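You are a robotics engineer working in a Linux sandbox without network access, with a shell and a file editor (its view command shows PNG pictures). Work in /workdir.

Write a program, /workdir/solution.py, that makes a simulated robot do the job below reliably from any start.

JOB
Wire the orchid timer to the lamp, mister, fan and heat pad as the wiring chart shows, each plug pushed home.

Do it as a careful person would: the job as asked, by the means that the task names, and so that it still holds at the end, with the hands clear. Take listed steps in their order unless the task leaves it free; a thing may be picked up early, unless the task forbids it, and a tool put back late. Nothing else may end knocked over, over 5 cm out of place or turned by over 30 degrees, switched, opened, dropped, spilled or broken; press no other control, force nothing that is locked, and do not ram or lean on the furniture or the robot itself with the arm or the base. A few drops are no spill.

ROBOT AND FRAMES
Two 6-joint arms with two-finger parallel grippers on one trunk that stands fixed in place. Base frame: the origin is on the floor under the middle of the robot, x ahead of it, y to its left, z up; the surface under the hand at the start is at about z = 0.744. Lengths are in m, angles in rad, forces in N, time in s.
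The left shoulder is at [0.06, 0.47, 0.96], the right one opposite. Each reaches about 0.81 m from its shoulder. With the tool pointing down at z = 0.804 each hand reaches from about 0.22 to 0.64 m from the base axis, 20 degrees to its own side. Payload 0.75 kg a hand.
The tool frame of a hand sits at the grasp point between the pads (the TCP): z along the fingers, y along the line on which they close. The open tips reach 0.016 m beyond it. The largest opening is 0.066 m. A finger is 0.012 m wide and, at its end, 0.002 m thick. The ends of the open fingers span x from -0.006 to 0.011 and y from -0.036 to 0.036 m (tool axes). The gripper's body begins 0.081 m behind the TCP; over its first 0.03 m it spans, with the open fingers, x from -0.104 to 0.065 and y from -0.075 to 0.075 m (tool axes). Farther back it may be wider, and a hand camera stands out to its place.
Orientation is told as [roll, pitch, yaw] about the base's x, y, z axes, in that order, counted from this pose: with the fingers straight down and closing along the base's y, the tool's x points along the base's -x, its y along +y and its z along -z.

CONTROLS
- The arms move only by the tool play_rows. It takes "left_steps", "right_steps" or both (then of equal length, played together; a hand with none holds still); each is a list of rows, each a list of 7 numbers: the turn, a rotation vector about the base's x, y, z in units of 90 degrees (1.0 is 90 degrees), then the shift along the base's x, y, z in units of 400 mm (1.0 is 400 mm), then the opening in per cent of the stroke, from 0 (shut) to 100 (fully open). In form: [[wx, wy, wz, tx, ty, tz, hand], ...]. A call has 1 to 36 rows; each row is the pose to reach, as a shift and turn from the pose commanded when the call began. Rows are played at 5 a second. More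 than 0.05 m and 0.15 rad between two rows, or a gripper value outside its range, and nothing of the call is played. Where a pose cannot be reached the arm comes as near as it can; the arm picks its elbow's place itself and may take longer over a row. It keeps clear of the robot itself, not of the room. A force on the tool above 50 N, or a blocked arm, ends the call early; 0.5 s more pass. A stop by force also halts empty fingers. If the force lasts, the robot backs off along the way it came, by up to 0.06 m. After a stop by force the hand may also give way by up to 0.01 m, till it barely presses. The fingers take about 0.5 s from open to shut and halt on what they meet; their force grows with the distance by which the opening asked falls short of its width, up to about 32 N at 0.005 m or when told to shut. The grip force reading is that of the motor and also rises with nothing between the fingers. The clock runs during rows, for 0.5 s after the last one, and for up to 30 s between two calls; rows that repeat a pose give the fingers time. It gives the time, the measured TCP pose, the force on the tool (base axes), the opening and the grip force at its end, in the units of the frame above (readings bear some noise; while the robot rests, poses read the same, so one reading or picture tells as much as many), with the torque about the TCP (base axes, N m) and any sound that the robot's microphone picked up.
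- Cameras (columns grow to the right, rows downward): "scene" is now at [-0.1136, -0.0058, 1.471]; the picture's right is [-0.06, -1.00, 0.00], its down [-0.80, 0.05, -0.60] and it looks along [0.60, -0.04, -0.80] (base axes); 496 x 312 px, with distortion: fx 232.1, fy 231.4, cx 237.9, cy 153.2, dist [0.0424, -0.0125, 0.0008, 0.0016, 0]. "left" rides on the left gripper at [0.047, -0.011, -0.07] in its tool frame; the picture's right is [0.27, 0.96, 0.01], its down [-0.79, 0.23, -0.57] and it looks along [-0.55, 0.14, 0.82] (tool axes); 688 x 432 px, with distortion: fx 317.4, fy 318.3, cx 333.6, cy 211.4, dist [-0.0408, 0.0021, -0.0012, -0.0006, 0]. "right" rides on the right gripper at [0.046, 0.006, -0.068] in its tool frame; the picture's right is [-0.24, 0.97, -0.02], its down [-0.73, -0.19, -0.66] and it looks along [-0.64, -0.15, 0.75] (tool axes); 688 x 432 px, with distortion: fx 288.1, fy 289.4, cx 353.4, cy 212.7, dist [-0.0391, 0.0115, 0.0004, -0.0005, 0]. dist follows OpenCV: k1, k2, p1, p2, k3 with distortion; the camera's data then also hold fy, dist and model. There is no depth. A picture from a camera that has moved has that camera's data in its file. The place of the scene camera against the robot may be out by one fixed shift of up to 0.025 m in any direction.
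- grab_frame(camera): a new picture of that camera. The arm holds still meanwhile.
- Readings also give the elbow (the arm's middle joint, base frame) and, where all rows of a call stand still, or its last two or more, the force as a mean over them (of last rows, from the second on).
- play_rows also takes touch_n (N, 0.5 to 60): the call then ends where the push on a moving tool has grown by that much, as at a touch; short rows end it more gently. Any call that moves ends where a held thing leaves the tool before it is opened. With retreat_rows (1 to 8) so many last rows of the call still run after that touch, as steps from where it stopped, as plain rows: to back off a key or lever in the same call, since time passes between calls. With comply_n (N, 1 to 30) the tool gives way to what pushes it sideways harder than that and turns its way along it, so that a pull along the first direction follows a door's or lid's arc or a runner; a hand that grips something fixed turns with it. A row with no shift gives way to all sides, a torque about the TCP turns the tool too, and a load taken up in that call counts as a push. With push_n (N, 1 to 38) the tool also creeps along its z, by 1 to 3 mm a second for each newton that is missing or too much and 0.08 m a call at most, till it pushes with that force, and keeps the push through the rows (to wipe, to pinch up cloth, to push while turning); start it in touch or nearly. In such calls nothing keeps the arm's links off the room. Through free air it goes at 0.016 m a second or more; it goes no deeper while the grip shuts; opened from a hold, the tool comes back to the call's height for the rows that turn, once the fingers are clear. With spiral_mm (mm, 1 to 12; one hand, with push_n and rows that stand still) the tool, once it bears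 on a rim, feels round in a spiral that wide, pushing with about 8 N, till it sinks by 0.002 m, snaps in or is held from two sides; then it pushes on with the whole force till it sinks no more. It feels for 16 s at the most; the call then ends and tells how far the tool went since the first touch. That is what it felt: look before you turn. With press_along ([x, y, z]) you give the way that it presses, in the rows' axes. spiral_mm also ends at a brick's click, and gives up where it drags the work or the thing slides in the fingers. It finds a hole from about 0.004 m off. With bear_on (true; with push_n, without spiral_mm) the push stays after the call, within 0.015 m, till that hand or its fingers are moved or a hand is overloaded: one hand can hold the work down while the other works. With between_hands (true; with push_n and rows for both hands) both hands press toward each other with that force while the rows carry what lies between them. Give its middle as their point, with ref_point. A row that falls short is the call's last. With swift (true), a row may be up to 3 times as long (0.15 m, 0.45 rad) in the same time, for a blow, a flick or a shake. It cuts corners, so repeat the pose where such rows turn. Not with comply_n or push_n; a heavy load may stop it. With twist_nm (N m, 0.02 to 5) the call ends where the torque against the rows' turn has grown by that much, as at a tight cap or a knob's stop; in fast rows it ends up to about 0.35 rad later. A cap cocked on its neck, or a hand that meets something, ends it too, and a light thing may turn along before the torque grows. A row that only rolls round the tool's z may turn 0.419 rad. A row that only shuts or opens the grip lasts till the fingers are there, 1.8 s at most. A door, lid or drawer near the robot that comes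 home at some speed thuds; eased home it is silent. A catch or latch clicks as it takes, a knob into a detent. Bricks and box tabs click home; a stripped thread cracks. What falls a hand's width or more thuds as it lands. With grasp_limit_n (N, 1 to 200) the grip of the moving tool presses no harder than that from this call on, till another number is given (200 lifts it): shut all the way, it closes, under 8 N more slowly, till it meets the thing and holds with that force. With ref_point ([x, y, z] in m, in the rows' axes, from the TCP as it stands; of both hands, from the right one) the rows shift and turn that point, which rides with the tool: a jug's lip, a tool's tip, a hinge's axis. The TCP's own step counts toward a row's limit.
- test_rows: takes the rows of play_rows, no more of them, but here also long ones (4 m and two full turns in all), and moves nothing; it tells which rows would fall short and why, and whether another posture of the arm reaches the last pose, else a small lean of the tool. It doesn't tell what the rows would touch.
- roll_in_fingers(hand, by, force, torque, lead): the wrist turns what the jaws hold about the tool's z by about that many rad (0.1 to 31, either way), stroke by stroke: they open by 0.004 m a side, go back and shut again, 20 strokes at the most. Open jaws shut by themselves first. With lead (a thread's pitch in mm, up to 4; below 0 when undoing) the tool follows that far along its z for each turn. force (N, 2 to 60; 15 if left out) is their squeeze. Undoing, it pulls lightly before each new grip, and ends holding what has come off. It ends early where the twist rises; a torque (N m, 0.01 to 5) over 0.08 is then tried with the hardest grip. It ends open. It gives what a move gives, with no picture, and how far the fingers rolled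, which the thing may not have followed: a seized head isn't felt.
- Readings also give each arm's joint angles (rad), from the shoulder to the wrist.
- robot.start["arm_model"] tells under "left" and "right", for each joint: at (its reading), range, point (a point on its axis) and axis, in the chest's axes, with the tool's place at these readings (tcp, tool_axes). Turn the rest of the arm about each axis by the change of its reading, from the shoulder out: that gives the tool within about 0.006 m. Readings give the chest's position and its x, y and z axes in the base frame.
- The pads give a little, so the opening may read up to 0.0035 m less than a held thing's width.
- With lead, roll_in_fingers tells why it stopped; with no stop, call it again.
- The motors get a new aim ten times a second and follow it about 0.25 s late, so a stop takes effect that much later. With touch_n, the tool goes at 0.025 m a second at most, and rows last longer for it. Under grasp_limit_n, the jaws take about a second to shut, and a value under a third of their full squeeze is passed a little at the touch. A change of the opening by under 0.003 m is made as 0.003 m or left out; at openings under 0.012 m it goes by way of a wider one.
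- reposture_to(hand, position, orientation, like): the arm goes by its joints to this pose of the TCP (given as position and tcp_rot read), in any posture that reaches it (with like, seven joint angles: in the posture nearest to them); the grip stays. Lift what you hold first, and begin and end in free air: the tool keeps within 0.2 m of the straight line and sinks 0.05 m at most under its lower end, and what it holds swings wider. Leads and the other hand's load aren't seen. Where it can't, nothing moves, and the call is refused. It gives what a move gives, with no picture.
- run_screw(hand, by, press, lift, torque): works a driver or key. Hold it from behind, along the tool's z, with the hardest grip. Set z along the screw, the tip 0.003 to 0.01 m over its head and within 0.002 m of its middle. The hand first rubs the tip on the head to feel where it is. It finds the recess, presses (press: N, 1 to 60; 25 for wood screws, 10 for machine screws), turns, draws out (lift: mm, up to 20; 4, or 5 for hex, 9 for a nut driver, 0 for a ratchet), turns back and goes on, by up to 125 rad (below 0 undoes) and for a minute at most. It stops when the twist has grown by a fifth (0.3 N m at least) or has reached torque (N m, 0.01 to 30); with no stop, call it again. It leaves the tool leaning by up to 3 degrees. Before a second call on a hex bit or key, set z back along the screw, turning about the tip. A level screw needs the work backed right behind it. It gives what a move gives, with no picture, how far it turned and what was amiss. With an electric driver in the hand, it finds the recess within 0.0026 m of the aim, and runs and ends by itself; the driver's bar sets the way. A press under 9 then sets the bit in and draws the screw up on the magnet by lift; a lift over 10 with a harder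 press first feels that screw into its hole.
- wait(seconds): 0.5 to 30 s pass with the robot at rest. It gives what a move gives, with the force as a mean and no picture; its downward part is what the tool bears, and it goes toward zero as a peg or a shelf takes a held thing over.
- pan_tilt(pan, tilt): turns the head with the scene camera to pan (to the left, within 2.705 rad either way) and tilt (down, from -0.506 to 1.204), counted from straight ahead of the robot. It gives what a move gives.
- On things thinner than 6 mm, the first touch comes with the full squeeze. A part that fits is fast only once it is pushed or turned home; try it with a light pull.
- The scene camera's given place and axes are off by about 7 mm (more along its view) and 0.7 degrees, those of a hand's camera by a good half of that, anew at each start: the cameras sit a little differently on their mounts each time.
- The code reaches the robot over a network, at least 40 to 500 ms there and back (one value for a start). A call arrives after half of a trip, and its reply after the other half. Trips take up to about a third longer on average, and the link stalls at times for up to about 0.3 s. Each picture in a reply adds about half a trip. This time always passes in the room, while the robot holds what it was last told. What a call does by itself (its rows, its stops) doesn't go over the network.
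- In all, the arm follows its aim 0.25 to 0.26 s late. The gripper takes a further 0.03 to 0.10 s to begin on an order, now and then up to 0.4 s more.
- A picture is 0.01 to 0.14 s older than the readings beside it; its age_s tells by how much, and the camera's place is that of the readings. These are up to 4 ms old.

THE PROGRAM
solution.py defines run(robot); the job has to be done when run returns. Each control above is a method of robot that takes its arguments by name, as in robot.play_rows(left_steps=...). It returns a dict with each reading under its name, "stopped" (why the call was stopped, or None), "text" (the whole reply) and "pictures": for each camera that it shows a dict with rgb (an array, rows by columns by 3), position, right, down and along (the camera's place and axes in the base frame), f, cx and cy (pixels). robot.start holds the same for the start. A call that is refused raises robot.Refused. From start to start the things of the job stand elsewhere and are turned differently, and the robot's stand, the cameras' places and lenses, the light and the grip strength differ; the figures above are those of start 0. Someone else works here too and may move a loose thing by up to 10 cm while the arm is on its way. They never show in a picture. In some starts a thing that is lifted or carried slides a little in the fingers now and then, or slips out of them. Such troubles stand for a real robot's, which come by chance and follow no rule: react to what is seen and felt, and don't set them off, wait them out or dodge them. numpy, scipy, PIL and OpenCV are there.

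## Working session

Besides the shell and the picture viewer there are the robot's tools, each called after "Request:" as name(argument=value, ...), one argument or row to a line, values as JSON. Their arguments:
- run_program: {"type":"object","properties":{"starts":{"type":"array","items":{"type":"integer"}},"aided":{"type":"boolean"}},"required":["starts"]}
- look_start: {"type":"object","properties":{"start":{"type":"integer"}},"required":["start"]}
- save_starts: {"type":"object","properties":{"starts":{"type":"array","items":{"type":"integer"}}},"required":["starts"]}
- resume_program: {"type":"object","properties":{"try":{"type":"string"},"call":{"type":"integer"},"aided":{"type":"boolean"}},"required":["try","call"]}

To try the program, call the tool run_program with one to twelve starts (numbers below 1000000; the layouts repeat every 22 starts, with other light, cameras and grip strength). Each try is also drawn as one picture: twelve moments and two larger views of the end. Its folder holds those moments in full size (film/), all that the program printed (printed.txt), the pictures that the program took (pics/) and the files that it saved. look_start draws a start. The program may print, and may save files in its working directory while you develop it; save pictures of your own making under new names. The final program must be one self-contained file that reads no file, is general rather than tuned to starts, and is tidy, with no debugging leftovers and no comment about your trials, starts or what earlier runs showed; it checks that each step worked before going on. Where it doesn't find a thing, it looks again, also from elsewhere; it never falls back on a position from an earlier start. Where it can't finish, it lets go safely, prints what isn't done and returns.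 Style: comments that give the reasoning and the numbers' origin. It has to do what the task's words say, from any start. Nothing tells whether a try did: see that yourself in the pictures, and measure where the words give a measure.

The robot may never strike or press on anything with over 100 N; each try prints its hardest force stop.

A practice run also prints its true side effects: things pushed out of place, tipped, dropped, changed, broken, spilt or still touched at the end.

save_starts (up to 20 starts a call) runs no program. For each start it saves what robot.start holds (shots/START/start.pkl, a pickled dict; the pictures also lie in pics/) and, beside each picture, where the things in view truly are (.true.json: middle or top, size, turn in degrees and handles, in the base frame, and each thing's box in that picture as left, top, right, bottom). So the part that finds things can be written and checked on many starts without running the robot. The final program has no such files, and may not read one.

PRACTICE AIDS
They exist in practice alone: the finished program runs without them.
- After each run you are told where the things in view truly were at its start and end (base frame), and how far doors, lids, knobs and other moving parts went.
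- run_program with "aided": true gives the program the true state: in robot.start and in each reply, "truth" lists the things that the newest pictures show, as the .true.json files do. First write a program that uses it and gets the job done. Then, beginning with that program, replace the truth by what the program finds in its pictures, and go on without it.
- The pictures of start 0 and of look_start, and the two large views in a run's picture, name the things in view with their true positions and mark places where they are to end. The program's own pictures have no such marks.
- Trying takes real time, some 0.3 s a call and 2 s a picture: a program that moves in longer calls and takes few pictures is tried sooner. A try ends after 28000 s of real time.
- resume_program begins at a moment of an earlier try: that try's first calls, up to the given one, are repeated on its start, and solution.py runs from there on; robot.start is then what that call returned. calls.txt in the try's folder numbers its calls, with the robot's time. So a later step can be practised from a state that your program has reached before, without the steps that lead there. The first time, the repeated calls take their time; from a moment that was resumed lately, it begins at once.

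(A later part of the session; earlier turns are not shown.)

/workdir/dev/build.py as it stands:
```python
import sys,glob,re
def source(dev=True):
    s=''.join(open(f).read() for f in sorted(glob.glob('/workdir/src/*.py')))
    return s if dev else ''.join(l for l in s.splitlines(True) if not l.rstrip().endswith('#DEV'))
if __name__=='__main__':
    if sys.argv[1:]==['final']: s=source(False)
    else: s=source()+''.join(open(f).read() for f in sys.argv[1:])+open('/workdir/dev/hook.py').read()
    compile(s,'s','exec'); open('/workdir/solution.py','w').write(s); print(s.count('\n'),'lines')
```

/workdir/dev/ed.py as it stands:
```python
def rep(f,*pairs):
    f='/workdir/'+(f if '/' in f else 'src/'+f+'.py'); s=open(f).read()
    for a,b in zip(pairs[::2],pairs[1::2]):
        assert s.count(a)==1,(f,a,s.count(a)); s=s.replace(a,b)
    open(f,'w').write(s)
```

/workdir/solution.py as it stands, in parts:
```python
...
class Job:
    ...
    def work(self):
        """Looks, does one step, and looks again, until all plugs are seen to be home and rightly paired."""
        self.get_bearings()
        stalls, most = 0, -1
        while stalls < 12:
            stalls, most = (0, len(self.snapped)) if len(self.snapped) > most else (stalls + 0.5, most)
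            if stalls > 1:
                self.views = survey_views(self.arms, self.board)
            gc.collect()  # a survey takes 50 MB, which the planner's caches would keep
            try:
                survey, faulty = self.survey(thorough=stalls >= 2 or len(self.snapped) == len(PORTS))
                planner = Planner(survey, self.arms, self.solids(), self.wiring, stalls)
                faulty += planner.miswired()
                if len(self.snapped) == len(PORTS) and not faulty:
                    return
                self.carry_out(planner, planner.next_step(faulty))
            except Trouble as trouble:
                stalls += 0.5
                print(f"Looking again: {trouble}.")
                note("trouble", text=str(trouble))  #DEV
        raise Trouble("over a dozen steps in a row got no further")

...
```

```bash
cd /workdir && cat src/d_leads.py
```

```text
# ---------------------------------------------------------------- the leads

# A plug's frame: the origin in the middle of its square body, x toward the pin, z up.
# The sizes are nominal; the plugs grow and shrink with the timer.
BODY = np.array([0.013, 0.0066, 0.0066])  # half sizes
PIN_TIP, TAIL = 0.0226, -0.0226  # the ends of the pin and of the cable's sleeve
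CABLE_LENGTH = 0.392  # from sleeve to sleeve, the same for all four leads
TABLE_EDGE = -0.325  # the near edge, in the board's x
SURE = 15  # a pairing with more certainty than this is not in doubt; a lead that lies apart has about 60
PLATFORM_EDGE = 0.14  # the front of the robot's own black platform, in the base's x


class Plug:
    """A plug that lies on the table or, if it has a port, sits in it."""

    def __init__(self, centre, heading, port=None, lean=0.0, pitch=0.0):
        self.centre, self.heading, self.port, self.lean, self.pitch = np.array(centre), heading, port, lean, pitch
        self.sight = UP  # the line along which it was seen; it may lie higher up on that
        self.doubt = 0.0  # how little it looks like a plug; infinite if only its cable tells of it
        self.mate = None  # the plug at the other end of its lead
        self.certainty = 0.0  # by how much the leads would fit worse without that pairing
        self.cable = np.zeros((0, 3))  # points along the lead, from this end on

    @property
    def axes(self):
        return turn(Z, self.heading) @ turn(Y, self.pitch) @ turn(X, -self.lean)

    def to_base(self, local):
        return self.centre + np.asarray(local) @ self.axes.T

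    def to_plug(self, points):
        return (points - self.centre) @ self.axes

    def rules_out(self, centres):
        """Whether a plug with its middle there would have to pass through this one."""
        return length(self.to_plug(centres)[..., :2] / [0.027, 0.0115]) < 1

    def clashes(self, other):
        """Whether the two are one and the same, or two readings of one dark shape."""
        return self.port == other.port and self.rules_out(other.centre) and other.rules_out(self.centre)


def plug_in(board, port, lean=0.0):
    """A plug that is home in this port."""
    return Plug(board.to_base(board.ports[port] - [BODY[X] * board.scale, 0, 0]), board.heading, port, lean)


def join(a, b, cable, certainty):
    """Notes two plugs as the ends of one lead, and returns them."""
    a.mate, b.mate, a.cable, b.cable = b, a, cable, cable[::-1]
    a.certainty = b.certainty = certainty
    return [a, b]


def plug_cues(picture, dark, centres, axes, scale):
    """What speaks for a plug at each of these poses: the contrast across the body's whole outline, across
    its front, its rear and the sleeve's sides, and how dark and how uneven it is within the body."""
    def darkness(local):
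        return np.clip(sample(dark, picture.project(centres[:, None] + local @ axes.transpose(0, 2, 1))), 0.15, 0.9)

    half, eye = BODY * scale, unapply(axes, picture.position - centres)[:, None]
    rim = np.vstack([np.roll(grid(spots, [-1, 1], [-1, 1]), axis, 1)
                     for axis, spots in enumerate([[-0.8, -0.27, 0.27, 0.8], [-0.7, 0.7], [-0.7, 0.7]])])
    outward = np.trunc(rim)
    # An edge is on the outline if just one of its faces is turned to the camera. Seen end on, it counts for little.
    weight = ((eye * outward > half).sum(-1) == 1) * length(eye * outward)
    contrast = darkness(rim * half - 0.0014 * outward) - darkness(rim * half + 0.0014 * outward)
    body = [np.average(contrast, 1, weight * part + 1e-9) for part in (1, outward[:, X] > 0, outward[:, X] < 0)]
    sleeve = grid(np.linspace(TAIL + 0.005, TAIL - 0.007, 4), [0], [0]) * scale
    aside = 0.006 * np.cross(eye, [1, 0, 0]) / length(eye[..., 1:])[..., None]
    around = np.hstack([darkness(sleeve + aside), darkness(sleeve - aside), darkness(-sleeve[2:])])
    inside = darkness(grid([-0.6, 0, 0.6], [-0.4, 0.4], [0]) * half)
    return np.array(body + [darkness(sleeve).mean(1) - around.mean(1), inside.mean(1), inside.std(1)])


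def plug_scores(picture, dark, centres, axes, scale):
    """How well a plug at each of these poses fits the picture."""
    outline, _, _, sleeve, inside, _ = plug_cues(picture, dark, centres, axes, scale)
    return 0.75 * outline + 0.25 * sleeve - np.maximum(0.7 - inside, 0)


def find_plugs(picture, dark, centres, scale):
    """What may be plugs in the picture, with their middles near the given points."""
    centres = centres[sample(dark, picture.project(centres)) > 0.5]
    around = np.arange(0, 360, 12) * DEG
    scores = np.concatenate([plug_scores(picture, dark, centres, turn(Z, [heading]), scale) for heading in around])
    centres, headings = np.tile(centres, (len(around), 1)), np.repeat(around, len(centres))
    nudges = grid(*[np.linspace(-0.0018, 0.0018, 7)] * 2, [0], np.arange(-10, 11, 2) * DEG)
    found = []
    while len(scores) and scores.max() > 0.17:
        tried = np.r_[centres[scores.argmax()], headings[scores.argmax()]] + nudges
        fine = plug_scores(picture, dark, tried[:, :3], turn(Z, tried[:, 3]), scale)
        plug = Plug(tried[fine.argmax(), :3], wrap(tried[fine.argmax(), 3]))
        plug.sight = (picture.position - plug.centre) / (picture.position - plug.centre)[Z]
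        # Beside another cable it can be unclear which end is which; then both readings are kept.
        scores[plug.rules_out(centres) & ((np.cos(headings - plug.heading) > -0.7) | (scores < scores.max() - 0.08))] = 0
        colour = cv2.getRectSubPix(picture.rgb, (5, 5), tuple(picture.project(plug.centre))).mean((0, 1))
        # The log odds of a plug against a knot of cables or a shadow, by logistic regression on labelled pictures.
        odds = (plug_cues(picture, dark, plug.centre[None], plug.axes[None], scale)[:, 0] @ [12.2, 3.5, 8.9, 1.7, 9.5, -14.6]
                - 10 * np.ptp(colour) / (colour.max() + 10) - 13)
        plug.doubt = 4 * np.logaddexp(0, 1.5 - odds)
        if plug.doubt < 25:
            found.append(plug)
    return found


def view_quality(arm, joints, points):
    """How well views show points of the table: 1 from straight above, falling
    to 0 at 50 degrees aslant, and 0 behind the fingers."""
    sight = arm.camera_pose(joints)[0] - points
    steepness = np.maximum(1 - length(sight[..., :2]) / sight[..., Z] / np.tan(50 * DEG), 0)
    return steepness * arm.unmasked(arm.would_see(joints, points), 6)


def survey_views(arms, board):
    """Few views from above that together show the table before the board, as (arm, joints). They differ from call to call."""
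    cells = board.to_base(grid(np.arange(-0.36, -0.015, 0.02), np.arange(-0.48, 0.49, 0.02), [-PORT_HEIGHT]))
    middle = np.all(abs(board.to_board(cells)[:, :2] - [-0.15, 0]) < [0.1, 0.37], 1)
    views, qualities = [], []
    for arm in arms:
        options = grid(np.array([-60, -30, 0, 30, 60]) * DEG, np.array([-30, -15, 0]) * DEG,
                       np.array([0, 15, 30]) * DEG * arm.side, [0.24, 0.32, 0.40],
                       np.arange(-0.05, 0.5, 0.1) * arm.side, [board.origin[Z] + 0.31])
        axes = hand_axes(*options[:, :3].T)
        position = np.random.normal(options[:, 3:], [0.01, 0.02, 0]) - axes @ arm.mount_position
        joints = arm.joints_for(position, axes)
        joints = joints[comfortable(joints) & board.well_clear(position, axes)]
        views += [(arm, posture) for posture in joints]
        quality = np.minimum(view_quality(arm, joints[:, None], cells) / 0.3, 1)
        # Heights show only where the table is seen both from the left and from the right.
        aside = arm.camera_pose(joints)[0][:, None, Y] - cells[:, Y]
        qualities.append(np.hstack([quality] + [0.1 * quality * middle * (side * aside > 0.03) for side in (1, -1)]))
    qualities = np.vstack(qualities)
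    chosen, covered = [], np.zeros(qualities.shape[1])
    while True:
        gains = np.maximum(qualities - covered, 0).sum(1)
        if gains.max() < 3:
            return [views[i] for i in sorted(chosen)]
        chosen.append(gains.argmax())
        covered = np.maximum(covered, qualities[chosen[-1]])


def first_few(keys, count):
    """The indices, in order, of the first few rows of each kind; rows are of a kind if they round alike."""
    kinds = np.round(keys).astype(np.int64) @ 4096 ** np.arange(keys.shape[1])
    order = np.argsort(kinds, kind="stable")
    rank = np.arange(len(kinds)) - np.searchsorted(kinds[order], kinds[order])
    return np.sort(order[rank < count])


class Survey:
    """The plugs and the run of the leads, from pictures taken from above."""

    CELL, LEVEL, STEP = 0.0015, 0.003, 0.005
    CORNER = np.array([-0.40, -0.54, -PORT_HEIGHT - 0.003])  # of the mapped space, in the board's frame
    SHAPE = (15, 290, 720)  # levels, and cells along the board's x and y

    def __init__(self, board, views):
        self.board, self.plugs = board, []
        self.cells = board.to_base(self.CORNER + self.CELL * grid(range(self.SHAPE[1]), range(self.SHAPE[2]), [0]))
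        self.cells = self.cells.reshape(self.SHAPE[1:] + (3,))
        self.pictures = [picture for _, picture in views]
        self.darks = [arm.darkness(picture, 0.35) for arm, picture in views]
        self.qualities = np.array([view_quality(arm, picture.joints, self.cells) for arm, picture in views], np.float32)
        self.dark = self.fill_space()
        self.clutter = self.other_things()

    def fill_space(self):
        """Darkness in the space over the table. A cable that hangs in the air shows
        at different places in different views; they agree at its true height."""
        total, weight = np.zeros(self.SHAPE, np.float32), np.zeros(self.SHAPE, np.float32)
        for picture, dark, quality in zip(self.pictures, self.darks, self.qualities):
            flat = np.dstack([np.clip(sample(dark, picture.project(self.cells)), 0, 1) * quality ** 2, quality ** 2])
            x, y, z = self.board.to_board(picture.position) - self.CORNER
            for level in range(self.SHAPE[0]):
                # Seen from the camera, a higher level is the lowest one shrunk about the point under it.
                shrink = level * self.LEVEL / z
                change = np.array([[1 - shrink, 0, shrink * y / self.CELL], [0, 1 - shrink, shrink * x / self.CELL]])
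                lifted = cv2.warpAffine(flat, change, self.SHAPE[:0:-1])
                total[level] += lifted[..., 0]
                weight[level] += lifted[..., 1]
        # Over the table's edge and under the robot's platform a cable may or may not be.
        unknown = (self.board.to_board(self.cells)[..., X] < TABLE_EDGE) | (self.cells[..., X] < PLATFORM_EDGE + 0.01) | (weight[2] < 1e-6)
        dark = total / np.maximum(weight, 1e-6)
        dark[:, unknown] = np.outer(np.arange(self.SHAPE[0]) == 2, np.clip(dark[2, unknown], 0.6, 0.75))
        return dark

    def shows(self, plug):
        """Whether it is dark where this plug should be."""
        points = self.board.to_board(plug.to_base(grid([0.004, -0.004, -0.011], [0], [0])))
        x, y, z = np.round((points - self.CORNER) / [self.CELL, self.CELL, self.LEVEL]).astype(int).T
        return self.dark[z, x, y].min() > 0.55

    def loose_plugs(self, seated):
        """What may be plugs on the table, the likeliest first. Each is judged in the best view of it."""
        found = []
        best_view = ndimage.minimum_filter(self.qualities, (1, 25, 25)) + 0.01 * self.qualities
        best_view = np.where(best_view.max(0) > 0, best_view.argmax(0), -1)
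        depth = self.board.to_board(self.cells)[..., X]
        table = (depth > TABLE_EDGE) & (depth < 0) & (self.cells[..., X] > PLATFORM_EDGE + 0.04)
        middles = self.cells + (0.003 + BODY[Z]) * UP
        known = np.reshape([plug.to_base(grid(np.linspace(TAIL, BODY[X], 8), [0], [0])) for plug in seated], (-1, 3))
        for index, (picture, dark) in enumerate(zip(self.pictures, self.darks)):
            thick = ndimage.distance_transform_edt(sample(dark, picture.project(middles)) > 0.5) * self.CELL > 0.0044
            places = middles[thick & (best_view == index) & table]
            found += [plug for plug in find_plugs(picture, dark, places, self.board.scale)
                      if np.all(length(picture.project(plug.centre) - picture.project(known)) > 8)]
        plugs = []
        for plug in sorted(found, key=lambda plug: plug.doubt):
            if not any(other.rules_out(plug.centre) and np.cos(other.heading - plug.heading) > -0.5 for other in plugs):
                plugs.append(plug)
        return plugs

    def other_things(self):
        """Points of whatever is much redder or greener than the table."""
        cells, best = self.cells[::3, ::3] + 0.015 * UP, self.qualities[:, ::3, ::3]
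        depth = self.board.to_board(cells)[..., X]
        odd = np.zeros(cells.shape[:2], bool)
        for index, picture in enumerate(self.pictures):
            red, green, _ = np.log(blur(picture.rgb, 1.5) + 25).transpose(2, 0, 1)
            hue = sample(red - green, picture.project(cells))
            table = (best[index] > 0) & (depth > TABLE_EDGE) & (depth < -0.02)
            odd |= table & (best.argmax(0) == index) & (abs(hue - np.median(hue[table])) > 0.45)
        return cells[odd]

    def discount(self, lines):
        """Dims dark lines that are accounted for, so that a cable is traced across them, but not along them."""
        for picture, dark in zip(self.pictures, self.darks):
            pixels = [picture.project(line).round().astype(np.int32) for line in lines]
            np.minimum(dark, cv2.polylines(np.ones(dark.shape), pixels, False, 0.5, 7), out=dark)
        self.dark = self.fill_space()

    def trace(self, plug, ends):
        """Follows the cable from a plug along all smooth dark ways at once.
        Returns {end: (cost, points)} for the best way to each of the ends that is reached,
        and under None the best way of a cable's length, wherever it ends."""
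        turns, climbs = grid(np.arange(-4, 5) * 0.075, [-1, 0, 1]).T
        cell = np.array([self.CELL, self.CELL, self.LEVEL])
        others = [other for other in ends if other is not plug]
        tails = self.board.to_board(np.array([end.to_base([TAIL * self.board.scale, 0, 0]) for end in [plug] + others]))
        arrivals = np.array([other.heading for other in others]) - self.board.heading
        points, heading, cost = tails[:1], np.array([plug.heading - self.board.heading + np.pi]), np.zeros(1)
        history, ways = [(points, [0])], {}

        def way_to(state):
            way = []
            for earlier, parents in reversed(history):
                way.append(earlier[state])
                state = parents[state]
            return self.board.to_base(way[::-1])

        for step in range(1, int(1.06 * CABLE_LENGTH / self.STEP)):
            parent = np.repeat(np.arange(len(cost)), len(turns))
            heading = (heading[:, None] + turns).ravel()
            points = points[parent] + np.c_[self.STEP * np.cos(heading), self.STEP * np.sin(heading),
                                            self.LEVEL * np.tile(climbs, len(cost))]
            index = (points - self.CORNER) / cell
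            dark = ndimage.map_coordinates(self.dark, index.T[[Z, X, Y]], order=1)
            cost = (cost[:, None] + 12 * turns ** 2 + 0.15 * abs(climbs)).ravel() + 6 * np.maximum(0.9 - dark, 0) ** 2
            # Keep the cheapest of like states, and a few states at each place, so that side branches live on.
            keep = np.argsort(cost)[:np.count_nonzero(cost < cost.min() + 14)]
            keep = keep[first_few(np.c_[index[keep], heading[keep] / 0.1], 1)]
            keep = keep[first_few(np.c_[points[keep, :2] / 0.008, heading[keep] / 0.6], 10)][:1500]
            points, heading, cost = points[keep], heading[keep], cost[keep]
            history.append((points, parent[keep]))
            if step == round(CABLE_LENGTH / self.STEP):
                ways[None] = cost[0], way_to(0)
            if step * self.STEP < 0.9 * CABLE_LENGTH:
                continue
            rest = unapply(turn(Z, heading)[:, None], tails[1:] - points[:, None])
            total = (cost[:, None] + (rest[..., Y] / 0.003) ** 2 + 4 * wrap(arrivals - heading[:, None]) ** 2
                     + 0.15 * abs(rest[..., Z]) / self.LEVEL + ((step * self.STEP + rest[..., X] - CABLE_LENGTH) / 0.005) ** 2)
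            total[length(rest[..., :2]) > 0.006] = np.inf
            for other, state, least in zip(others, total.argmin(0), total.min(0)):
                if least < ways.get(other, [np.inf])[0]:
                    ways[other] = least, way_to(state)
        return ways

    def height(self, cable, index):
        """The height of a cable about one of its points, from where its middle shows in the
        different views, and how far that may be off. It tells which strand is on top at a crossing."""
        points = cable[max(index - 5, 0):index + 6]
        across = np.cross(UP, np.gradient(points, axis=0))
        across /= length(across)[:, None]
        steps, (x, y) = np.linspace(-0.006, 0.006, 25), (self.board.to_board(points) - self.CORNER)[:, :2].T / self.CELL
        offsets, slants, weights = [], [], []
        for picture, dark, quality in zip(self.pictures, self.darks, self.qualities):
            profiles = np.maximum(sample(dark, picture.project(points[:, None] + steps[:, None] * across[:, None])) - 0.4, 1e-9)
            sight = picture.position - points
            offsets.append(profiles @ steps / profiles.sum(1))
            slants.append((sight * across).sum(1) / sight[:, Z])
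            alone = (profiles.max(1) > 0.2) & (profiles[:, [0, -1]].max(1) < 0.05)
            weights.append(alone * (sample(quality, np.c_[y, x]) > 0) + 1e-9)
        slants = slants - np.average(slants, 0, weights)
        worth = (weights * slants ** 2).sum()
        # A middle is found to about a millimetre, the calibration's errors included.
        return (weights * slants * (slants * points[:, Z] - offsets)).sum() / worth, 0.001 / np.sqrt(min(8 * worth, 1))

    def match(self, ends, known):
        """Pairs these ends so that their cables fit best. A pair whose cable cannot be followed
        counts only if it is known from before, or if it is left over to make the fourth lead."""
        ways = {plug: self.trace(plug, ends) for plug in ends}
        leads = []
        for a, b in itertools.combinations(ends, 2):
            forth, back = ways[a].get(b, (np.inf, None)), ways[b].get(a, (np.inf, None))
            cost, cable = forth if forth[0] <= back[0] else (back[0], back[1][::-1])
            before = known.get((a, b), 0)
            # A lead is believed if it costs under 70; a plain one costs about 10.
            guessed = cost > 58 and not before
            if cost > 70:
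                cable = np.vstack([ways[a][None][1][:20], ways[b][None][1][20::-1]])
            gain = 70 - min(cost, 58 - 0.6 * before) - a.doubt - b.doubt + before / 2
            if gain > 6 * guessed and length(cable[0] - cable[-1]) < CABLE_LENGTH and not a.clashes(b):
                leads.append((guessed, gain, a, b, cable))
        leads.sort(key=lambda lead: lead[0])
        missing, choices = (len(PORTS) - len(self.plugs)) // 2, [(0, [], set())]
        for index, (guessed, gain, a, b, _) in enumerate(leads):
            rivals = {plug for plug in ends for end in (a, b) if end.clashes(plug)}
            choices += [(total + gain, chosen + [index], used | rivals) for total, chosen, used in choices
                        if guessed * (missing - 1) <= len(chosen) < missing and not used & {a, b}]
        most, best, _ = max(choices, key=lambda choice: choice[0])
        for index in best:
            *_, a, b, cable = leads[index]
            margin, before = most - max(total for total, chosen, _ in choices if index not in chosen), known.get((a, b), 0)
            self.plugs += join(a, b, cable, max(margin - before, min(margin, before)))
            a.cost = b.cost = 70 - leads[index][1] + before / 2  #DEV

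    def pair_up(self, seated, earlier):
        """Finds the loose plugs, settles which plugs share a lead, and drops what turns out to be
        no plug. Pairs among the earlier plugs that still lie where they did keep their certainty."""
        ends = (seated + self.loose_plugs(seated))[:14]
        self.found = list(ends)  #DEV
        same = {plug: old for plug in ends for old in earlier if plug.port == old.port
                and length(plug.centre - old.centre) < 0.01 and abs(wrap(plug.heading - old.heading)) < 25 * DEG}
        known = {(a, b): min(same[a].certainty, 30) for a, b in itertools.combinations(same, 2) if same[a].mate is same[b]}
        # The board's front edge is a dark line, too.
        self.discount([self.board.to_base(grid([-0.011], np.linspace(-0.38, 0.38, 40), [z])) for z in (-0.035, -0.028, -0.021, -0.014)])
        # Wired leads are taken off the map first; that leaves fewer crossings at which to go astray.
        for a, b in known:
            cost, cable = self.trace(a, [b]).get(b, (np.inf, None)) if b in seated and known[a, b] > SURE else (np.inf, None)
            if cost < 40:
                self.plugs += join(a, b, cable, 30)
                a.cost = b.cost = cost  #DEV
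        self.discount([plug.cable for plug in self.plugs])
        self.match([plug for plug in ends if not plug.mate], known)
        # Where a lead's other end is hidden, the cable's length tells about where it is.
        for plug in ends:
            if (plug in seated or (plug.doubt < 7 and len(self.plugs) < len(PORTS))) and not any(map(plug.clashes, self.plugs)):
                self.discount([other.cable for other in self.plugs])
                cable = self.trace(plug, [])[None][1]
                along = (cable[-1] - cable[-4]) * [1, 1, 0]
                hidden = Plug(cable[-1] - TAIL * along / length(along), bearing(along))
                hidden.doubt = np.inf
                self.plugs += join(plug, hidden, cable, 0.0)
```

```bash
cd /workdir && cat src/a_base.py && cat dev/hook.py && cat dev/ed.py
```

```text
"""Wires the orchid timer to its four units, as the wiring chart shows.

Lengths are in m, angles in rad and forces in N. The sizes of the board, the
plugs and the fingers are nominal ones, measured in calibrated pictures; where
things are is always taken from the cameras.
"""
import collections
import functools
import gc
import itertools

import cv2
import numpy as np
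from scipy import ndimage, optimize
from scipy.spatial import cKDTree
from scipy.spatial.transform import Rotation

DEG = np.pi / 180
X, Y, Z = range(3)
UP = np.array([0.0, 0.0, 1.0])


class Trouble(Exception):
    """A step that could not be done; the text says why."""


# ---------------------------------------------------------------- geometry

TOOL_DOWN = np.diag([-1.0, 1.0, -1.0])  # the tool's axes at roll = pitch = yaw = 0


def turn(axis, angle):
    """Rotation matrices about one of the axes X, Y and Z, one for each angle."""
    i, j = (axis + 1) % 3, (axis + 2) % 3
    matrix = np.zeros(np.shape(angle) + (3, 3))
    matrix[..., axis, axis] = 1
    matrix[..., i, i] = matrix[..., j, j] = np.cos(angle)
    matrix[..., j, i], matrix[..., i, j] = np.sin(angle), -np.sin(angle)
    return matrix


def apply(axes, local):
    """Vectors given in these axes, expressed in the frame that the axes are given in."""
    return np.einsum("...ij,...j->...i", axes, local)


def unapply(axes, vectors):
    return np.einsum("...ij,...i->...j", axes, vectors)


def wrap(angle):
    return (angle + np.pi) % (2 * np.pi) - np.pi


def length(vectors):
    return np.linalg.norm(vectors, axis=-1)


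def bearing(vectors):
    """The direction of vectors as seen from above."""
    return np.arctan2(vectors[..., Y], vectors[..., X])


def grid(*axes):
    """Every combination of the given values, one to a row."""
    return np.stack(np.meshgrid(*axes, indexing="ij"), -1).reshape(-1, len(axes))


def hand_axes(heading, tilt=0.0, lean=0.0):
    """Tool axes with the fingers closing across the heading. With tilt the
    fingers point forward, with lean the wrist stands to their left."""
    return turn(Z, heading) @ turn(X, -lean) @ turn(Y, -tilt) @ TOOL_DOWN


class Picture:
    """An image together with the place and the lens of its camera."""

    def __init__(self, data):
        self.rgb = np.ascontiguousarray(data["rgb"], np.uint8)
        # The brightest channel: low for black things, but not for coloured ones.
        self.value = self.rgb.max(2).astype(np.float32)
        self.position = np.array(data["position"], float)
        self.axes = np.array([data["right"], data["down"], data["along"]], float).T
        self.focal = np.array([data["f"], data.get("fy", data["f"])], float)
        self.centre = np.array([data["cx"], data["cy"]], float)
        self.dist = np.array(data.get("dist", np.zeros(5)), float)
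        self.size = np.array(self.value.shape[::-1])
        self.joints = None  # of the arm that carries the camera, as read
        self.free_view = None  # each pixel's distance from that arm's fingers

    def pixels(self, local):
        """Pixels of points in the camera's axes. Points behind the camera or
        far off its axis, where the lens model folds back, land outside."""
        flat = np.clip(local[..., :2] / np.maximum(local[..., 2:], 1e-4), -1.9, 1.9)
        x, y = flat[..., 0], flat[..., 1]
        k1, k2, p1, p2, _ = self.dist
        r2 = np.minimum(x * x + y * y, 3.5)
        radial = 1 + k1 * r2 + k2 * r2 * r2
        return self.centre + self.focal * np.stack(
            [x * radial + 2 * p1 * x * y + p2 * (r2 + 2 * x * x),
             y * radial + 2 * p2 * x * y + p1 * (r2 + 2 * y * y)], -1)

    def project(self, points):
        return self.pixels((points - self.position) @ self.axes)

    def inside(self, pixels, margin=0):
        return np.all((pixels >= margin) & (pixels <= self.size - 1 - margin), -1)


def sample(image, pixels):
    """Bilinear values of a one-channel image at (column, row) places."""
    return ndimage.map_coordinates(image, [pixels[..., 1], pixels[..., 0]], order=1, mode="nearest")


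def blur(image, sigma):
    return cv2.GaussianBlur(image.astype(np.float32), (0, 0), sigma)


def find_edges(image, pixels, normals, reach):
    """Where the image goes from dark to bright along each normal, within reach
    pixels, and by how much it brightens there."""
    steps = np.arange(-reach, reach + 0.1, 0.25)
    profiles = sample(image, pixels[:, None] + normals[:, None] * steps[:, None])
    weight = np.maximum(np.diff(profiles), 0) ** 3 + 1e-9
    offsets = weight @ (steps[1:] - 0.125) / weight.sum(1)
    return pixels + normals * offsets[:, None], profiles[:, -1] - profiles[:, 0]



_run=run
def run(robot):
    import pickle,traceback
    np.set_printoptions(suppress=True,linewidth=200,precision=4)
    def slim(r): return dict(r,pictures={c:{k:v for k,v in p.items() if k!='rgb'} for c,p in r['pictures'].items()})
    log=[('start',{},slim(robot.start))]
    class Rec:
        start=robot.start; Refused=robot.Refused
        def __getattr__(s,n):
            def f(**k):
                try: r=getattr(robot,n)(**k)
                except robot.Refused as e: log.append((n,k,str(e))); raise
                log.append((n,k,slim(r))); LOG[:]=[len(log)-1]; return r
            return f
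    try: _run(Rec())
    except Exception: print(traceback.format_exc()[-700:])
    finally: pickle.dump(log,open('log.pkl','wb')); pickle.dump((NOTES,MOVES),open('notes.pkl','wb'))
LOG=[0]
def rep(f,*pairs):
    f='/workdir/'+(f if '/' in f else 'src/'+f+'.py'); s=open(f).read()
    for a,b in zip(pairs[::2],pairs[1::2]):
        assert s.count(a)==1,(f,a,s.count(a)); s=s.replace(a,b)
    open(f,'w').write(s)
```

```bash
cd /workdir && python3 - <<'EOF'
exec(open('dev/ed.py').read())
rep('g_job',"""            except Trouble as trouble:
                stalls += 0.5
""","""            except (Trouble, ValueError) as trouble:  # the latter from a fit that got nothing to work on
                stalls += 0.5
""","""    except Trouble as trouble:
        undone""","""    except (Trouble, ValueError) as trouble:
        undone""")
EOF
python3 dev/build.py final && awk 'length>140{print FILENAME": "FNR": "length}' solution.py | wc -l && awk 'length>125{n++}END{print n}' solution.py && python3 -m pyflakes solution.py 2>&1 | head; cat src/c_board.py src/c_chart.py src/e_close.py | head -400
```

```text
1903 lines
3
30
python3.13: No module named pyflakes

# ---------------------------------------------------------------- the board

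# The board's frame: the origin lies amid the timer's four ports, x runs into
# the ports, y to the left along their row, and z up.
PORTS = grid([0], [0.32, 0.185, 0.057, 0.019, -0.019, -0.057, -0.185, -0.32], [0])
PORT_NAMES = ("lamp", "mister", "timer 1", "timer 2", "timer 3", "timer 4", "fan", "heat pad")
TIMER_PORTS = (2, 3, 4, 5)
UNIT_PORTS = (0, 1, 6, 7)
PORT_HEIGHT = 0.0355  # over the table
TABLE_GUESS = 0.74  # the task's figure, good to about a centimetre


class Board:
    """The board that carries the timer and the units: its pose, the timer's size
    against the nominal one, and how far the outer units' faces are set back."""

    def __init__(self, x, y, z, heading, scale=1.0, setback=0.002):
        self.values = np.array([x, y, z, heading, scale, setback])
        self.origin, self.heading, self.axes = self.values[:3], heading, turn(Z, heading)
        self.scale, self.ports = scale, PORTS.copy()
        self.ports[TIMER_PORTS, Y] *= scale
        self.ports[(0, -1), X] = setback

    def to_base(self, points):
        return self.origin + np.asarray(points) @ self.axes.T

    def to_board(self, points):
        return (points - self.origin) @ self.axes

    def well_clear(self, position, axes):
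        """Whether the whole hand is well above the leads, and either short of the
        units or higher than the lamp, the tallest of them (0.225 over the ports)."""
        corners = self.to_board(position[..., None, :] + apply(axes[..., None, :, :], HAND_CORNERS))
        lowest = corners[..., Z].min(-1)
        return (lowest > 0.05) & ((corners[..., X].max(-1) < -0.02) | (lowest > 0.255))


def find_board(picture):
    """The board's rough pose from the scene camera, or None. It is where five
    white housings stand on a coloured base with the green panel in the middle:
    white is richer in blue than any wood, and only the panel is more green than red."""
    sides = np.r_[grid(PORTS[UNIT_PORTS, 1], [-0.025, -0.012, 0.012, 0.025]).sum(1), -0.07, -0.038, 0, 0.038, 0.07]
    white = grid([0], sides, [-0.010, 0.006])
    gaps = np.outer([-1, 1], [0.100, 0.115, 0.130, 0.240, 0.252, 0.265]).ravel()
    base = np.vstack([grid([-0.012], sides, [-0.022]), grid([0, 0.015], gaps, [-0.018])])
    panel = grid([0.02, 0.042, 0.064], np.linspace(-0.066, 0.066, 7), [0.031])
    red, green, blue = np.log(blur(picture.rgb, 0.8) + 10).transpose(2, 0, 1)

    def cues(shifts, heading):
        def mean(image, points):
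            return sample(image, picture.project(shifts[:, None] + points @ turn(Z, heading).T)).mean(1)
        return np.array([mean(blue, white) - mean(blue, base), mean(green - red, panel) - mean(green - red, white)])

    def best(shifts, headings):
        found = np.array([cues(shifts, heading) for heading in headings])
        score = np.prod(np.maximum(found, 0), 1)
        i, j = np.unravel_index(score.argmax(), score.shape)
        return shifts[j], headings[i], found[i, :, j]

    everywhere = grid(np.arange(0.38, 0.75, 0.012), np.arange(-0.3, 0.3, 0.012), [TABLE_GUESS + PORT_HEIGHT])
    origin, heading, _ = best(everywhere, np.arange(-30, 31, 2.5) * DEG)
    near = np.arange(-0.012, 0.0121, 0.002)
    origin, heading, found = best(origin + grid(near, near, [0]), heading + np.arange(-2.5, 2.6, 0.5) * DEG)
    return Board(*origin, heading) if found.min() > 0.07 else None


def hole_candidates(picture, board):
    """Dark spots of a port's size (6.5 mm) on a plain, bright ground, as points
    of the plane of the housings' faces, in the board's frame."""
    ups, sides = np.arange(-0.12, 0.12, 0.001), np.arange(-0.42, 0.42, 0.001)
    plane = grid([0], sides, ups).reshape(len(sides), len(ups), 3)
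    pixels = picture.project(board.to_base(plane))
    face = blur(sample(picture.value, pixels), 1.0)
    level = np.log(face + 5)
    around = np.arange(0, 360, 20) * DEG
    ring = np.array([np.roll(level, (round(7.5 * np.cos(a)), round(7.5 * np.sin(a))), (0, 1)) for a in around])
    score = ring.min(0) - level - np.ptp(ring, axis=0)
    peaks = (score > 0.1) & (score == ndimage.maximum_filter(score, 9)) & picture.inside(pixels, 8)
    window = grid(range(-6, 7), range(-6, 7))
    window = window[length(window) < 6.2]
    spots = []
    for peak in np.argwhere(peaks[9:-9, 9:-9]) + 9:
        cells = tuple((peak + window).T)
        weight = np.maximum(0.7 * face[cells].max() + 0.3 * face[cells].min() - face[cells], 0)
        spots.append(weight @ plane[cells] / weight.sum())
    return np.reshape(spots, (-1, 3))


def match_timer(spots):
    """The timer's ports among the spots, known by being four in an even row of
    about the right pitch and direction. Returns {port: spot}."""
    best_miss, best = 0.003, {}
    for first, last in itertools.permutations(spots, 2):
        if length(first - last - (PORTS[TIMER_PORTS[0]] - PORTS[TIMER_PORTS[-1]])) < 0.035:
            miss = length(np.linspace(first, last, 4)[:, None] - spots)
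            if miss.min(1).max() < best_miss and abs(first + last)[Y] < 0.2:
                best_miss, best = miss.min(1).max(), dict(zip(TIMER_PORTS, spots[miss.argmin(1)]))
    return best


def match_nearest(spots, ports, slack):
    """For each port, the nearest spot within slack of where it should be."""
    return {port: min(spots, key=lambda spot: length(spot - place)) for port, place in enumerate(ports)
            if np.any(length(spots - place) < slack)}


class Calibration:
    """Fits the board's pose and the errors of both arms to all sightings of the
    ports. An arm's true pose is that of its read joints plus fixed offsets, and
    its shoulder and its camera sit a little off the places that are given for them."""

    # Spreads before any sighting, after the task's account of the errors: the
    # wrist joints are the ones that are degrees off. The camera's shift is
    # already known from where the fingers show in its pictures.
    BOARD_SPREAD = np.array([0.03, 0.03, 0.01, 0.05, 0.04, 0.002])
    ARM_SPREAD = np.r_[0.03, 0.01, 0.01, np.repeat([0.06, 0.0005, 0.005, 0.004, 0.004], 3)]
    PIXEL_SPREAD = 0.3

    def __init__(self, board, arms):
        self.board, self.arms = board, arms
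        self.rough = board.values
        self.sightings = {arm: [] for arm in arms}

    def fit(self, arm, pictures):
        """Calibrates the arm from these pictures, first by the timer's ports,
        then by all. Returns in how many of the pictures ports were found."""
        for slack in (None, 0.015, 0.004):
            self.sightings[arm], used = [], 0
            for picture in pictures:
                spots = hole_candidates(arm.place(picture), self.board)
                found = match_nearest(spots, self.board.ports, slack) if slack else match_timer(spots)
                self.sightings[arm] += [(picture.joints, port, picture.project(self.board.to_base(spot)))
                                        for port, spot in found.items()]
                used += len(found) >= 2
            if not used:
                break
            self.solve()
        return used

    def misfit(self, arm, board, errors):
        if not self.sightings[arm]:
            return np.zeros((0, 2))
        joints, ports, pixels = map(np.array, zip(*self.sightings[arm]))
        return arm.would_see(joints, board.to_base(board.ports[ports]), errors) - pixels

    def solve(self):
        spread = np.r_[self.BOARD_SPREAD, self.ARM_SPREAD, self.ARM_SPREAD]
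        prior = np.concatenate([self.rough] + [np.r_[np.zeros(6), arm.camera_shift, np.zeros(9)] for arm in self.arms])

        def unpack(scaled):
            values = prior + spread * scaled
            return Board(*values[:6]), values[6:].reshape(2, -1)

        def residuals(scaled):
            board, errors = unpack(scaled)
            miss = np.vstack([self.misfit(arm, board, e) for arm, e in zip(self.arms, errors)]) / self.PIXEL_SPREAD
            # Large misses count by their root, so that a stray spot does little harm.
            return np.r_[scaled, (miss / (1 + (miss / 2) ** 2) ** 0.25).ravel()]

        now = np.concatenate([self.board.values] + [arm.errors for arm in self.arms])
        self.board, errors = unpack(optimize.least_squares(residuals, (now - prior) / spread, method="lm").x)
        for arm, e in zip(self.arms, errors):
            arm.errors = e

    def telling_views(self, arm, taken, count):
        """Postures, as read, whose views of the ports would add most to the
        postures taken so far (they raise the determinant of the fit's information most)."""
        board = self.board
        options = grid(np.array([-40, -15, 15, 40]) * DEG + board.heading, np.array([-5, 12, 30]) * DEG,
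                       np.array([-10, 12, 32]) * DEG * arm.side, [0.2, 0.27, 0.34],
                       np.array([0, 0.07, 0.14, 0.21]) * arm.side, [-0.45, -0.15])
        axes = hand_axes(*options[:, :3].T)
        camera_axes = axes @ arm.mount_axes
        ray = camera_axes[..., 2] + options[:, 5:] * camera_axes[..., 1]
        target = board.origin + options[:, 4:5] * board.axes[:, 1]
        position = target - options[:, 3:4] * ray / length(ray)[:, None] - axes @ arm.mount_position
        joints = arm.joints_for(position, axes)
        joints = np.vstack([joints[board.well_clear(position, axes) & comfortable(joints)]] + taken)

        def pixels(change):
            moved = Board(*(board.values + change[:6]))
            return arm.would_see(joints[:, None], moved.to_base(moved.ports), arm.errors + change[6:])

        spread = np.r_[self.BOARD_SPREAD, self.ARM_SPREAD]
        plain = pixels(0 * spread)
        sight = PORTS - board.to_board(arm.camera_pose(joints)[0])[:, None]
        # A port is usable if it is clear of the fingers and at least 3 pixels across its narrow way.
        narrow = 0.0065 * arm.lens.focal[0] * sight[..., X] / length(sight) ** 2
        usable = arm.unmasked(plain, 15 if self.sightings[arm] else 30) & (narrow > 3)
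        slopes = np.stack([(pixels(0.01 * change) - plain) / 0.01 for change in np.diag(spread)], -1)
        gains = np.einsum("np,npki,npkj->nij", usable / self.PIXEL_SPREAD ** 2, slopes, slopes)
        open_options = np.flatnonzero(usable[:len(joints) - len(taken), TIMER_PORTS].all(1) if not self.sightings[arm]
                                      else usable[:len(joints) - len(taken)].sum(1) >= 2)
        known = np.eye(len(spread)) + gains[len(joints) - len(taken):].sum(0)
        chosen = []
        while len(chosen) < count and len(open_options):
            best = open_options[np.linalg.slogdet(known + gains[open_options])[1].argmax()]
            open_options = open_options[open_options != best]
            known += gains[best]
            chosen.append(joints[best])
        return chosen


def board_solids(board):
    """Points, 8 mm apart, on those sides of the board and its units that a hand may meet."""
    def span(low, high):
        return np.linspace(low, high, int((high - low) / 0.008) + 2)

    def ring(radius):
        return radius * turn(Z, span(0, 2 * np.pi * radius) / radius)[..., X]

    parts = [grid([-0.006], span(-0.37, 0.37), [-0.033, -0.021])]
    for middle, half in [(0, 0.083)] + [(side, 0.036) for side in PORTS[UNIT_PORTS, Y]]:
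        parts.append(grid([0], span(middle - half, middle + half), [-0.005, 0.012, 0.032]))
    parts += [ring(0.042) + centre for centre in grid([0.05], [0.25, 0.29], [0.16, 0.19, 0.22])]  # the lamp's head, however bent
    parts += [grid([0.05], [0.32], span(0.03, 0.22)),  # its stem
              ring(0.03) + [0.04, 0.185, 0.07], ring(0.03) + [0.04, 0.185, 0.105], ring(0.008) + [0.04, 0.185, 0.125],  # the mister
              ring(0.045)[:, ::-1] + [0.04, -0.185, 0.075]]  # the fan
    return board.to_base(np.vstack(parts))

# ---------------------------------------------------------------- the chart

def chart_view(arm, board):
    """The posture that has the place behind the timer, where the chart stands, farthest from the fingers."""
    options = grid(np.arange(-45, 46, 7.5) * DEG + board.heading, np.arange(20, 61, 5) * DEG, np.arange(-30, 31, 15) * DEG,
                   [-0.2, -0.12], np.array([0, 0.08, 0.16]) * arm.side, [0.26, 0.32])
    axes, position = hand_axes(*options[:, :3].T), board.to_base(options[:, 3:])
    joints = arm.joints_for(position, axes)
    joints = joints[comfortable(joints) & board.well_clear(position, axes)]
    diagram = board.to_base(grid([0.23], np.linspace(-0.22, 0.22, 9), [-0.03, 0.11]))
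    return joints[sample(arm.free_view, arm.would_see(joints[:, None], diagram)).min(1).argmax()]


def read_chart(picture, board):
    """The pairs of ports, as (timer's, unit's), that the chart joins, or None if
    it is not legible. The chart has a dot for each port, in the ports' own order;
    a line runs down from one dot, across, and up to the other."""
    # Straighten the card, which leans back by 20 degrees, at 2 mm a pixel.
    ups, sides = np.meshgrid(np.arange(0.28, -0.04, -0.002), np.arange(0.36, -0.36, -0.002), indexing="ij")
    card = board.to_base(np.dstack([0.2 + 0.35 * ups, sides, 0.94 * ups - PORT_HEIGHT]))
    red = blur(sample(picture.rgb[..., 0].astype(np.float32), picture.project(card)), 0.6)
    ink = 1 - (red + 5) / (np.minimum(cv2.morphologyEx(red, cv2.MORPH_CLOSE, np.ones((11, 11), np.uint8)),
                                      cv2.medianBlur(red.astype(np.uint8), 19)) + 5)
    blots, lines = blur(ndimage.minimum_filter(ink, 3), 1), ndimage.maximum_filter(ink, 3)

    # The dots: eight blots in a row, each with a line below it and blank paper between the lines.
    spacing = np.array([-1, -0.70, -0.365, -0.12, 0.12, 0.365, 0.70, 1])
    peaks = np.argwhere((blots == ndimage.maximum_filter(blots, 7)) & (blots > 0.1))[:, ::-1]
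    first, last = peaks[grid(range(len(peaks)), range(len(peaks))).T.astype(int)]
    likely = np.all(abs(last - first - [185, 0]) < [60, 25], 1)
    if not likely.any():
        return None
    shares = (spacing + np.outer(np.linspace(-0.06, 0.06, 9), 1 - spacing ** 2) + 1) / 2
    rows = (first[likely, None, None] + shares[..., None] * (last - first)[likely, None, None]).reshape(-1, 8, 2)
    fit = 2 * sample(blots, rows).mean(1)
    between = np.hstack([rows[:, :-1] + share * np.diff(rows, axis=1) for share in (0.3, 0.7)])
    fit += np.mean([np.minimum(sample(lines, rows + [0, below]), 0.3) for below in (12, 18)], (0, 2))
    fit -= np.max([sample(lines, between + [0, below]) for below in (13, 16, 19)], 0).mean(1)
    dots = rows[fit.argmax()]

    def joined(a, b):
        """The ink on the faintest stretch of the best such line between two dots."""
        depth, slant_a, slant_b, sag = grid(range(17, 75), *[np.linspace(-0.12, 0.12, 5)] * 2, [-2, 0, 2]).T
        corners = np.broadcast_arrays(a, a + np.c_[slant_a * depth, depth], b + np.c_[slant_b * depth, depth + sag], b)
        return np.min([np.percentile(sample(lines, np.linspace(start, end, 24)), 10, axis=0)
                       for start, end in zip(corners, corners[1:])], 0).max()

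    table = np.array([[joined(dots[timer], dots[unit]) for unit in UNIT_PORTS] for timer in TIMER_PORTS])
    timers, units = optimize.linear_sum_assignment(-table)
    faintest = table[timers, units].min()
    table[timers, units] = 0
    if faintest < max(0.08, 1.7 * table.max()):
        return None
    return [(TIMER_PORTS[timer], UNIT_PORTS[unit]) for timer, unit in zip(timers, units)]



# ---------------------------------------------------------------- a plug from close by

class Pose:
    """A plug's middle and axes, in the base frame or in a tool's."""

    def __init__(self, centre, axes):
        self.centre, self.axes = centre, axes

    def point(self, local):
        return self.centre + np.asarray(local) @ self.axes.T

    def moved(self, change):
        """Shifted along and turned about its own axes."""
        return Pose(self.point(change[..., :3]), self.axes @ Rotation.from_rotvec(change[..., 3:]).as_matrix())

    def in_tool(self, position, axes):
        return Pose((self.centre - position) @ axes, axes.T @ self.axes)

    def in_base(self, position, axes):
        return Pose(position + axes @ self.centre, axes @ self.axes)

    def angles(self):
        """The heading and the pitch of the plug's axis."""
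        x, y, z = self.axes[:, X]
        return np.arctan2(y, x), -np.arcsin(z)

    def tool_pose(self, centre, axes):
        """Where the tool that has this hold must be to give the plug that pose."""
        axes = axes @ np.swapaxes(self.axes, -1, -2)
        return centre - apply(axes, self.centre), axes


def plug_outline(picture, pose, scale):
    """Points of the plug's frame that lie on its outline in the picture, and the outward
    normals there. Its black parts are the body, with edges rounded by 1.2 mm, and the conical sleeve."""
    ball = grid(*[[-1, -0.4, 0.4, 1]] * 3)
    body = grid(*[[-1, 1]] * 3)[:, None] * (BODY - 0.0012) + 0.0013 * ball / length(ball)[:, None]
    ring = turn(X, np.arange(0, 360, 15) * DEG)[..., Y]
    sleeve = np.vstack([0.0042 * ring - [BODY[X], 0, 0], 0.00275 * ring + [TAIL, 0, 0]])
    hulls = []
    for corners in (scale * body.reshape(-1, 3), scale * sleeve):
        pixels = picture.project(pose.point(corners)).astype(np.float32)
        order = cv2.convexHull(pixels, returnPoints=False)[:, 0]
        hulls.append((corners[order], pixels[order]))
    points, normals = [], []
    for (corners, pixels), (_, other) in zip(hulls, hulls[::-1]):
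        for i, side in enumerate(pixels - np.roll(pixels, 1, 0)):
            for share in np.arange(1, length(side), 2) / length(side):
                if cv2.pointPolygonTest(other, tuple(pixels[i] - share * side), True) < -4:
                    points.append(corners[i] + share * (corners[i - 1] - corners[i]))
                    normals.append(side[::-1] * [1, -1] / length(side))
    points, normals = np.reshape(points, (-1, 3)), np.reshape(normals, (-1, 2))
    clear_of_cable = points[:, X] > scale * TAIL + 0.001
    return points[clear_of_cable], normals[clear_of_cable]


def likely_changes(arm, pictures, guess, spread, scale):
    """Changes to the guess, in units of the spread, that explain the dark shapes in the
    pictures better and better. The best of many random poses breed the next ones."""
    best = np.zeros((150, 6))
    yield best[0]
    darks = [np.where(picture.free_view > 1, arm.darkness(picture, length(picture.position - guess.centre)), 0.5)
             for picture in pictures]
    for jitter in (1.2, 0.6, 0.4, 0.3, 0.2, 0.1):
        changes = np.random.normal(np.repeat(best, 40, 0), jitter)
        poses = guess.moved(changes @ spread)
        scores = np.mean([plug_scores(*view, poses.centre, poses.axes, scale) for view in zip(pictures, darks)], 0)
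        best = changes[np.argsort(0.004 * length(changes) ** 2 - scores)[:40]]
        yield best[0]


def fit_plug(arm, pictures, guess, spread, scale):
    """Fits a plug's outline to the edges in an arm's pictures. Each row of the spread is a way in which
    the guess may be off, as a shift and a turn. Returns the pose and the share of the outline found."""
    # What is round a plug is brighter than it, or more colourful.
    images = [blur(picture.value + np.ptp(picture.rgb, axis=2), 0.7) for picture in pictures]

    def misses(change):
        pose = guess.moved(change @ spread)
        return np.concatenate([((picture.project(pose.point(points)) - edges) * normals).sum(1) - arm.glare
                               for picture, points, normals, edges in matches])

    def residuals(change):
        miss = misses(change)
        return np.r_[change, weight * miss / (1 + (3 * miss / reach) ** 2) ** 0.4]

    fits = []
    for change in likely_changes(arm, pictures, guess, spread, scale):
        for reach in (8, 5, 3, 3):
            pose, matches, weights = guess.moved(change @ spread), [], []
            for picture, image in zip(pictures, images):
                points, normals = plug_outline(picture, pose, scale)
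                pixels = picture.project(pose.point(points))
                shown = sample(picture.free_view, pixels + 2 * normals) > 2
                edges, contrast = find_edges(image, pixels[shown], normals[shown], reach)
                matches.append((picture, points[shown], normals[shown], edges))
                weights.append(np.clip(4 * contrast / (sample(image, edges) + 10) - 0.5, 0, 1))
            weight = np.concatenate(weights)
            change = optimize.least_squares(residuals, change, method="lm").x
        share = weight @ (abs(misses(change)) < 1.2) / (len(weight) + 1)
        fits.append((share - 0.01 * change @ change, guess.moved(change @ spread), share))
        if share > 0.93:
            break
    return max(fits, key=lambda fit: fit[0])[1:]
```

```bash
cd /workdir && cp solution.py dev/final_c9a.py && python3 dev/build.py && python3 -c "print([s%22 for s in (2222,11512,88037,219,682155,1703)])" && df -h /workdir | tail -1 && free -m | head -2
```

```text
1948 lines
[0, 6, 15, 21, 1, 9]
/dev/vda        252G  6.9G   75G   9% /
               total        used        free      shared  buff/cache   available
Mem:            3983         313        3731          13         125        3669
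```

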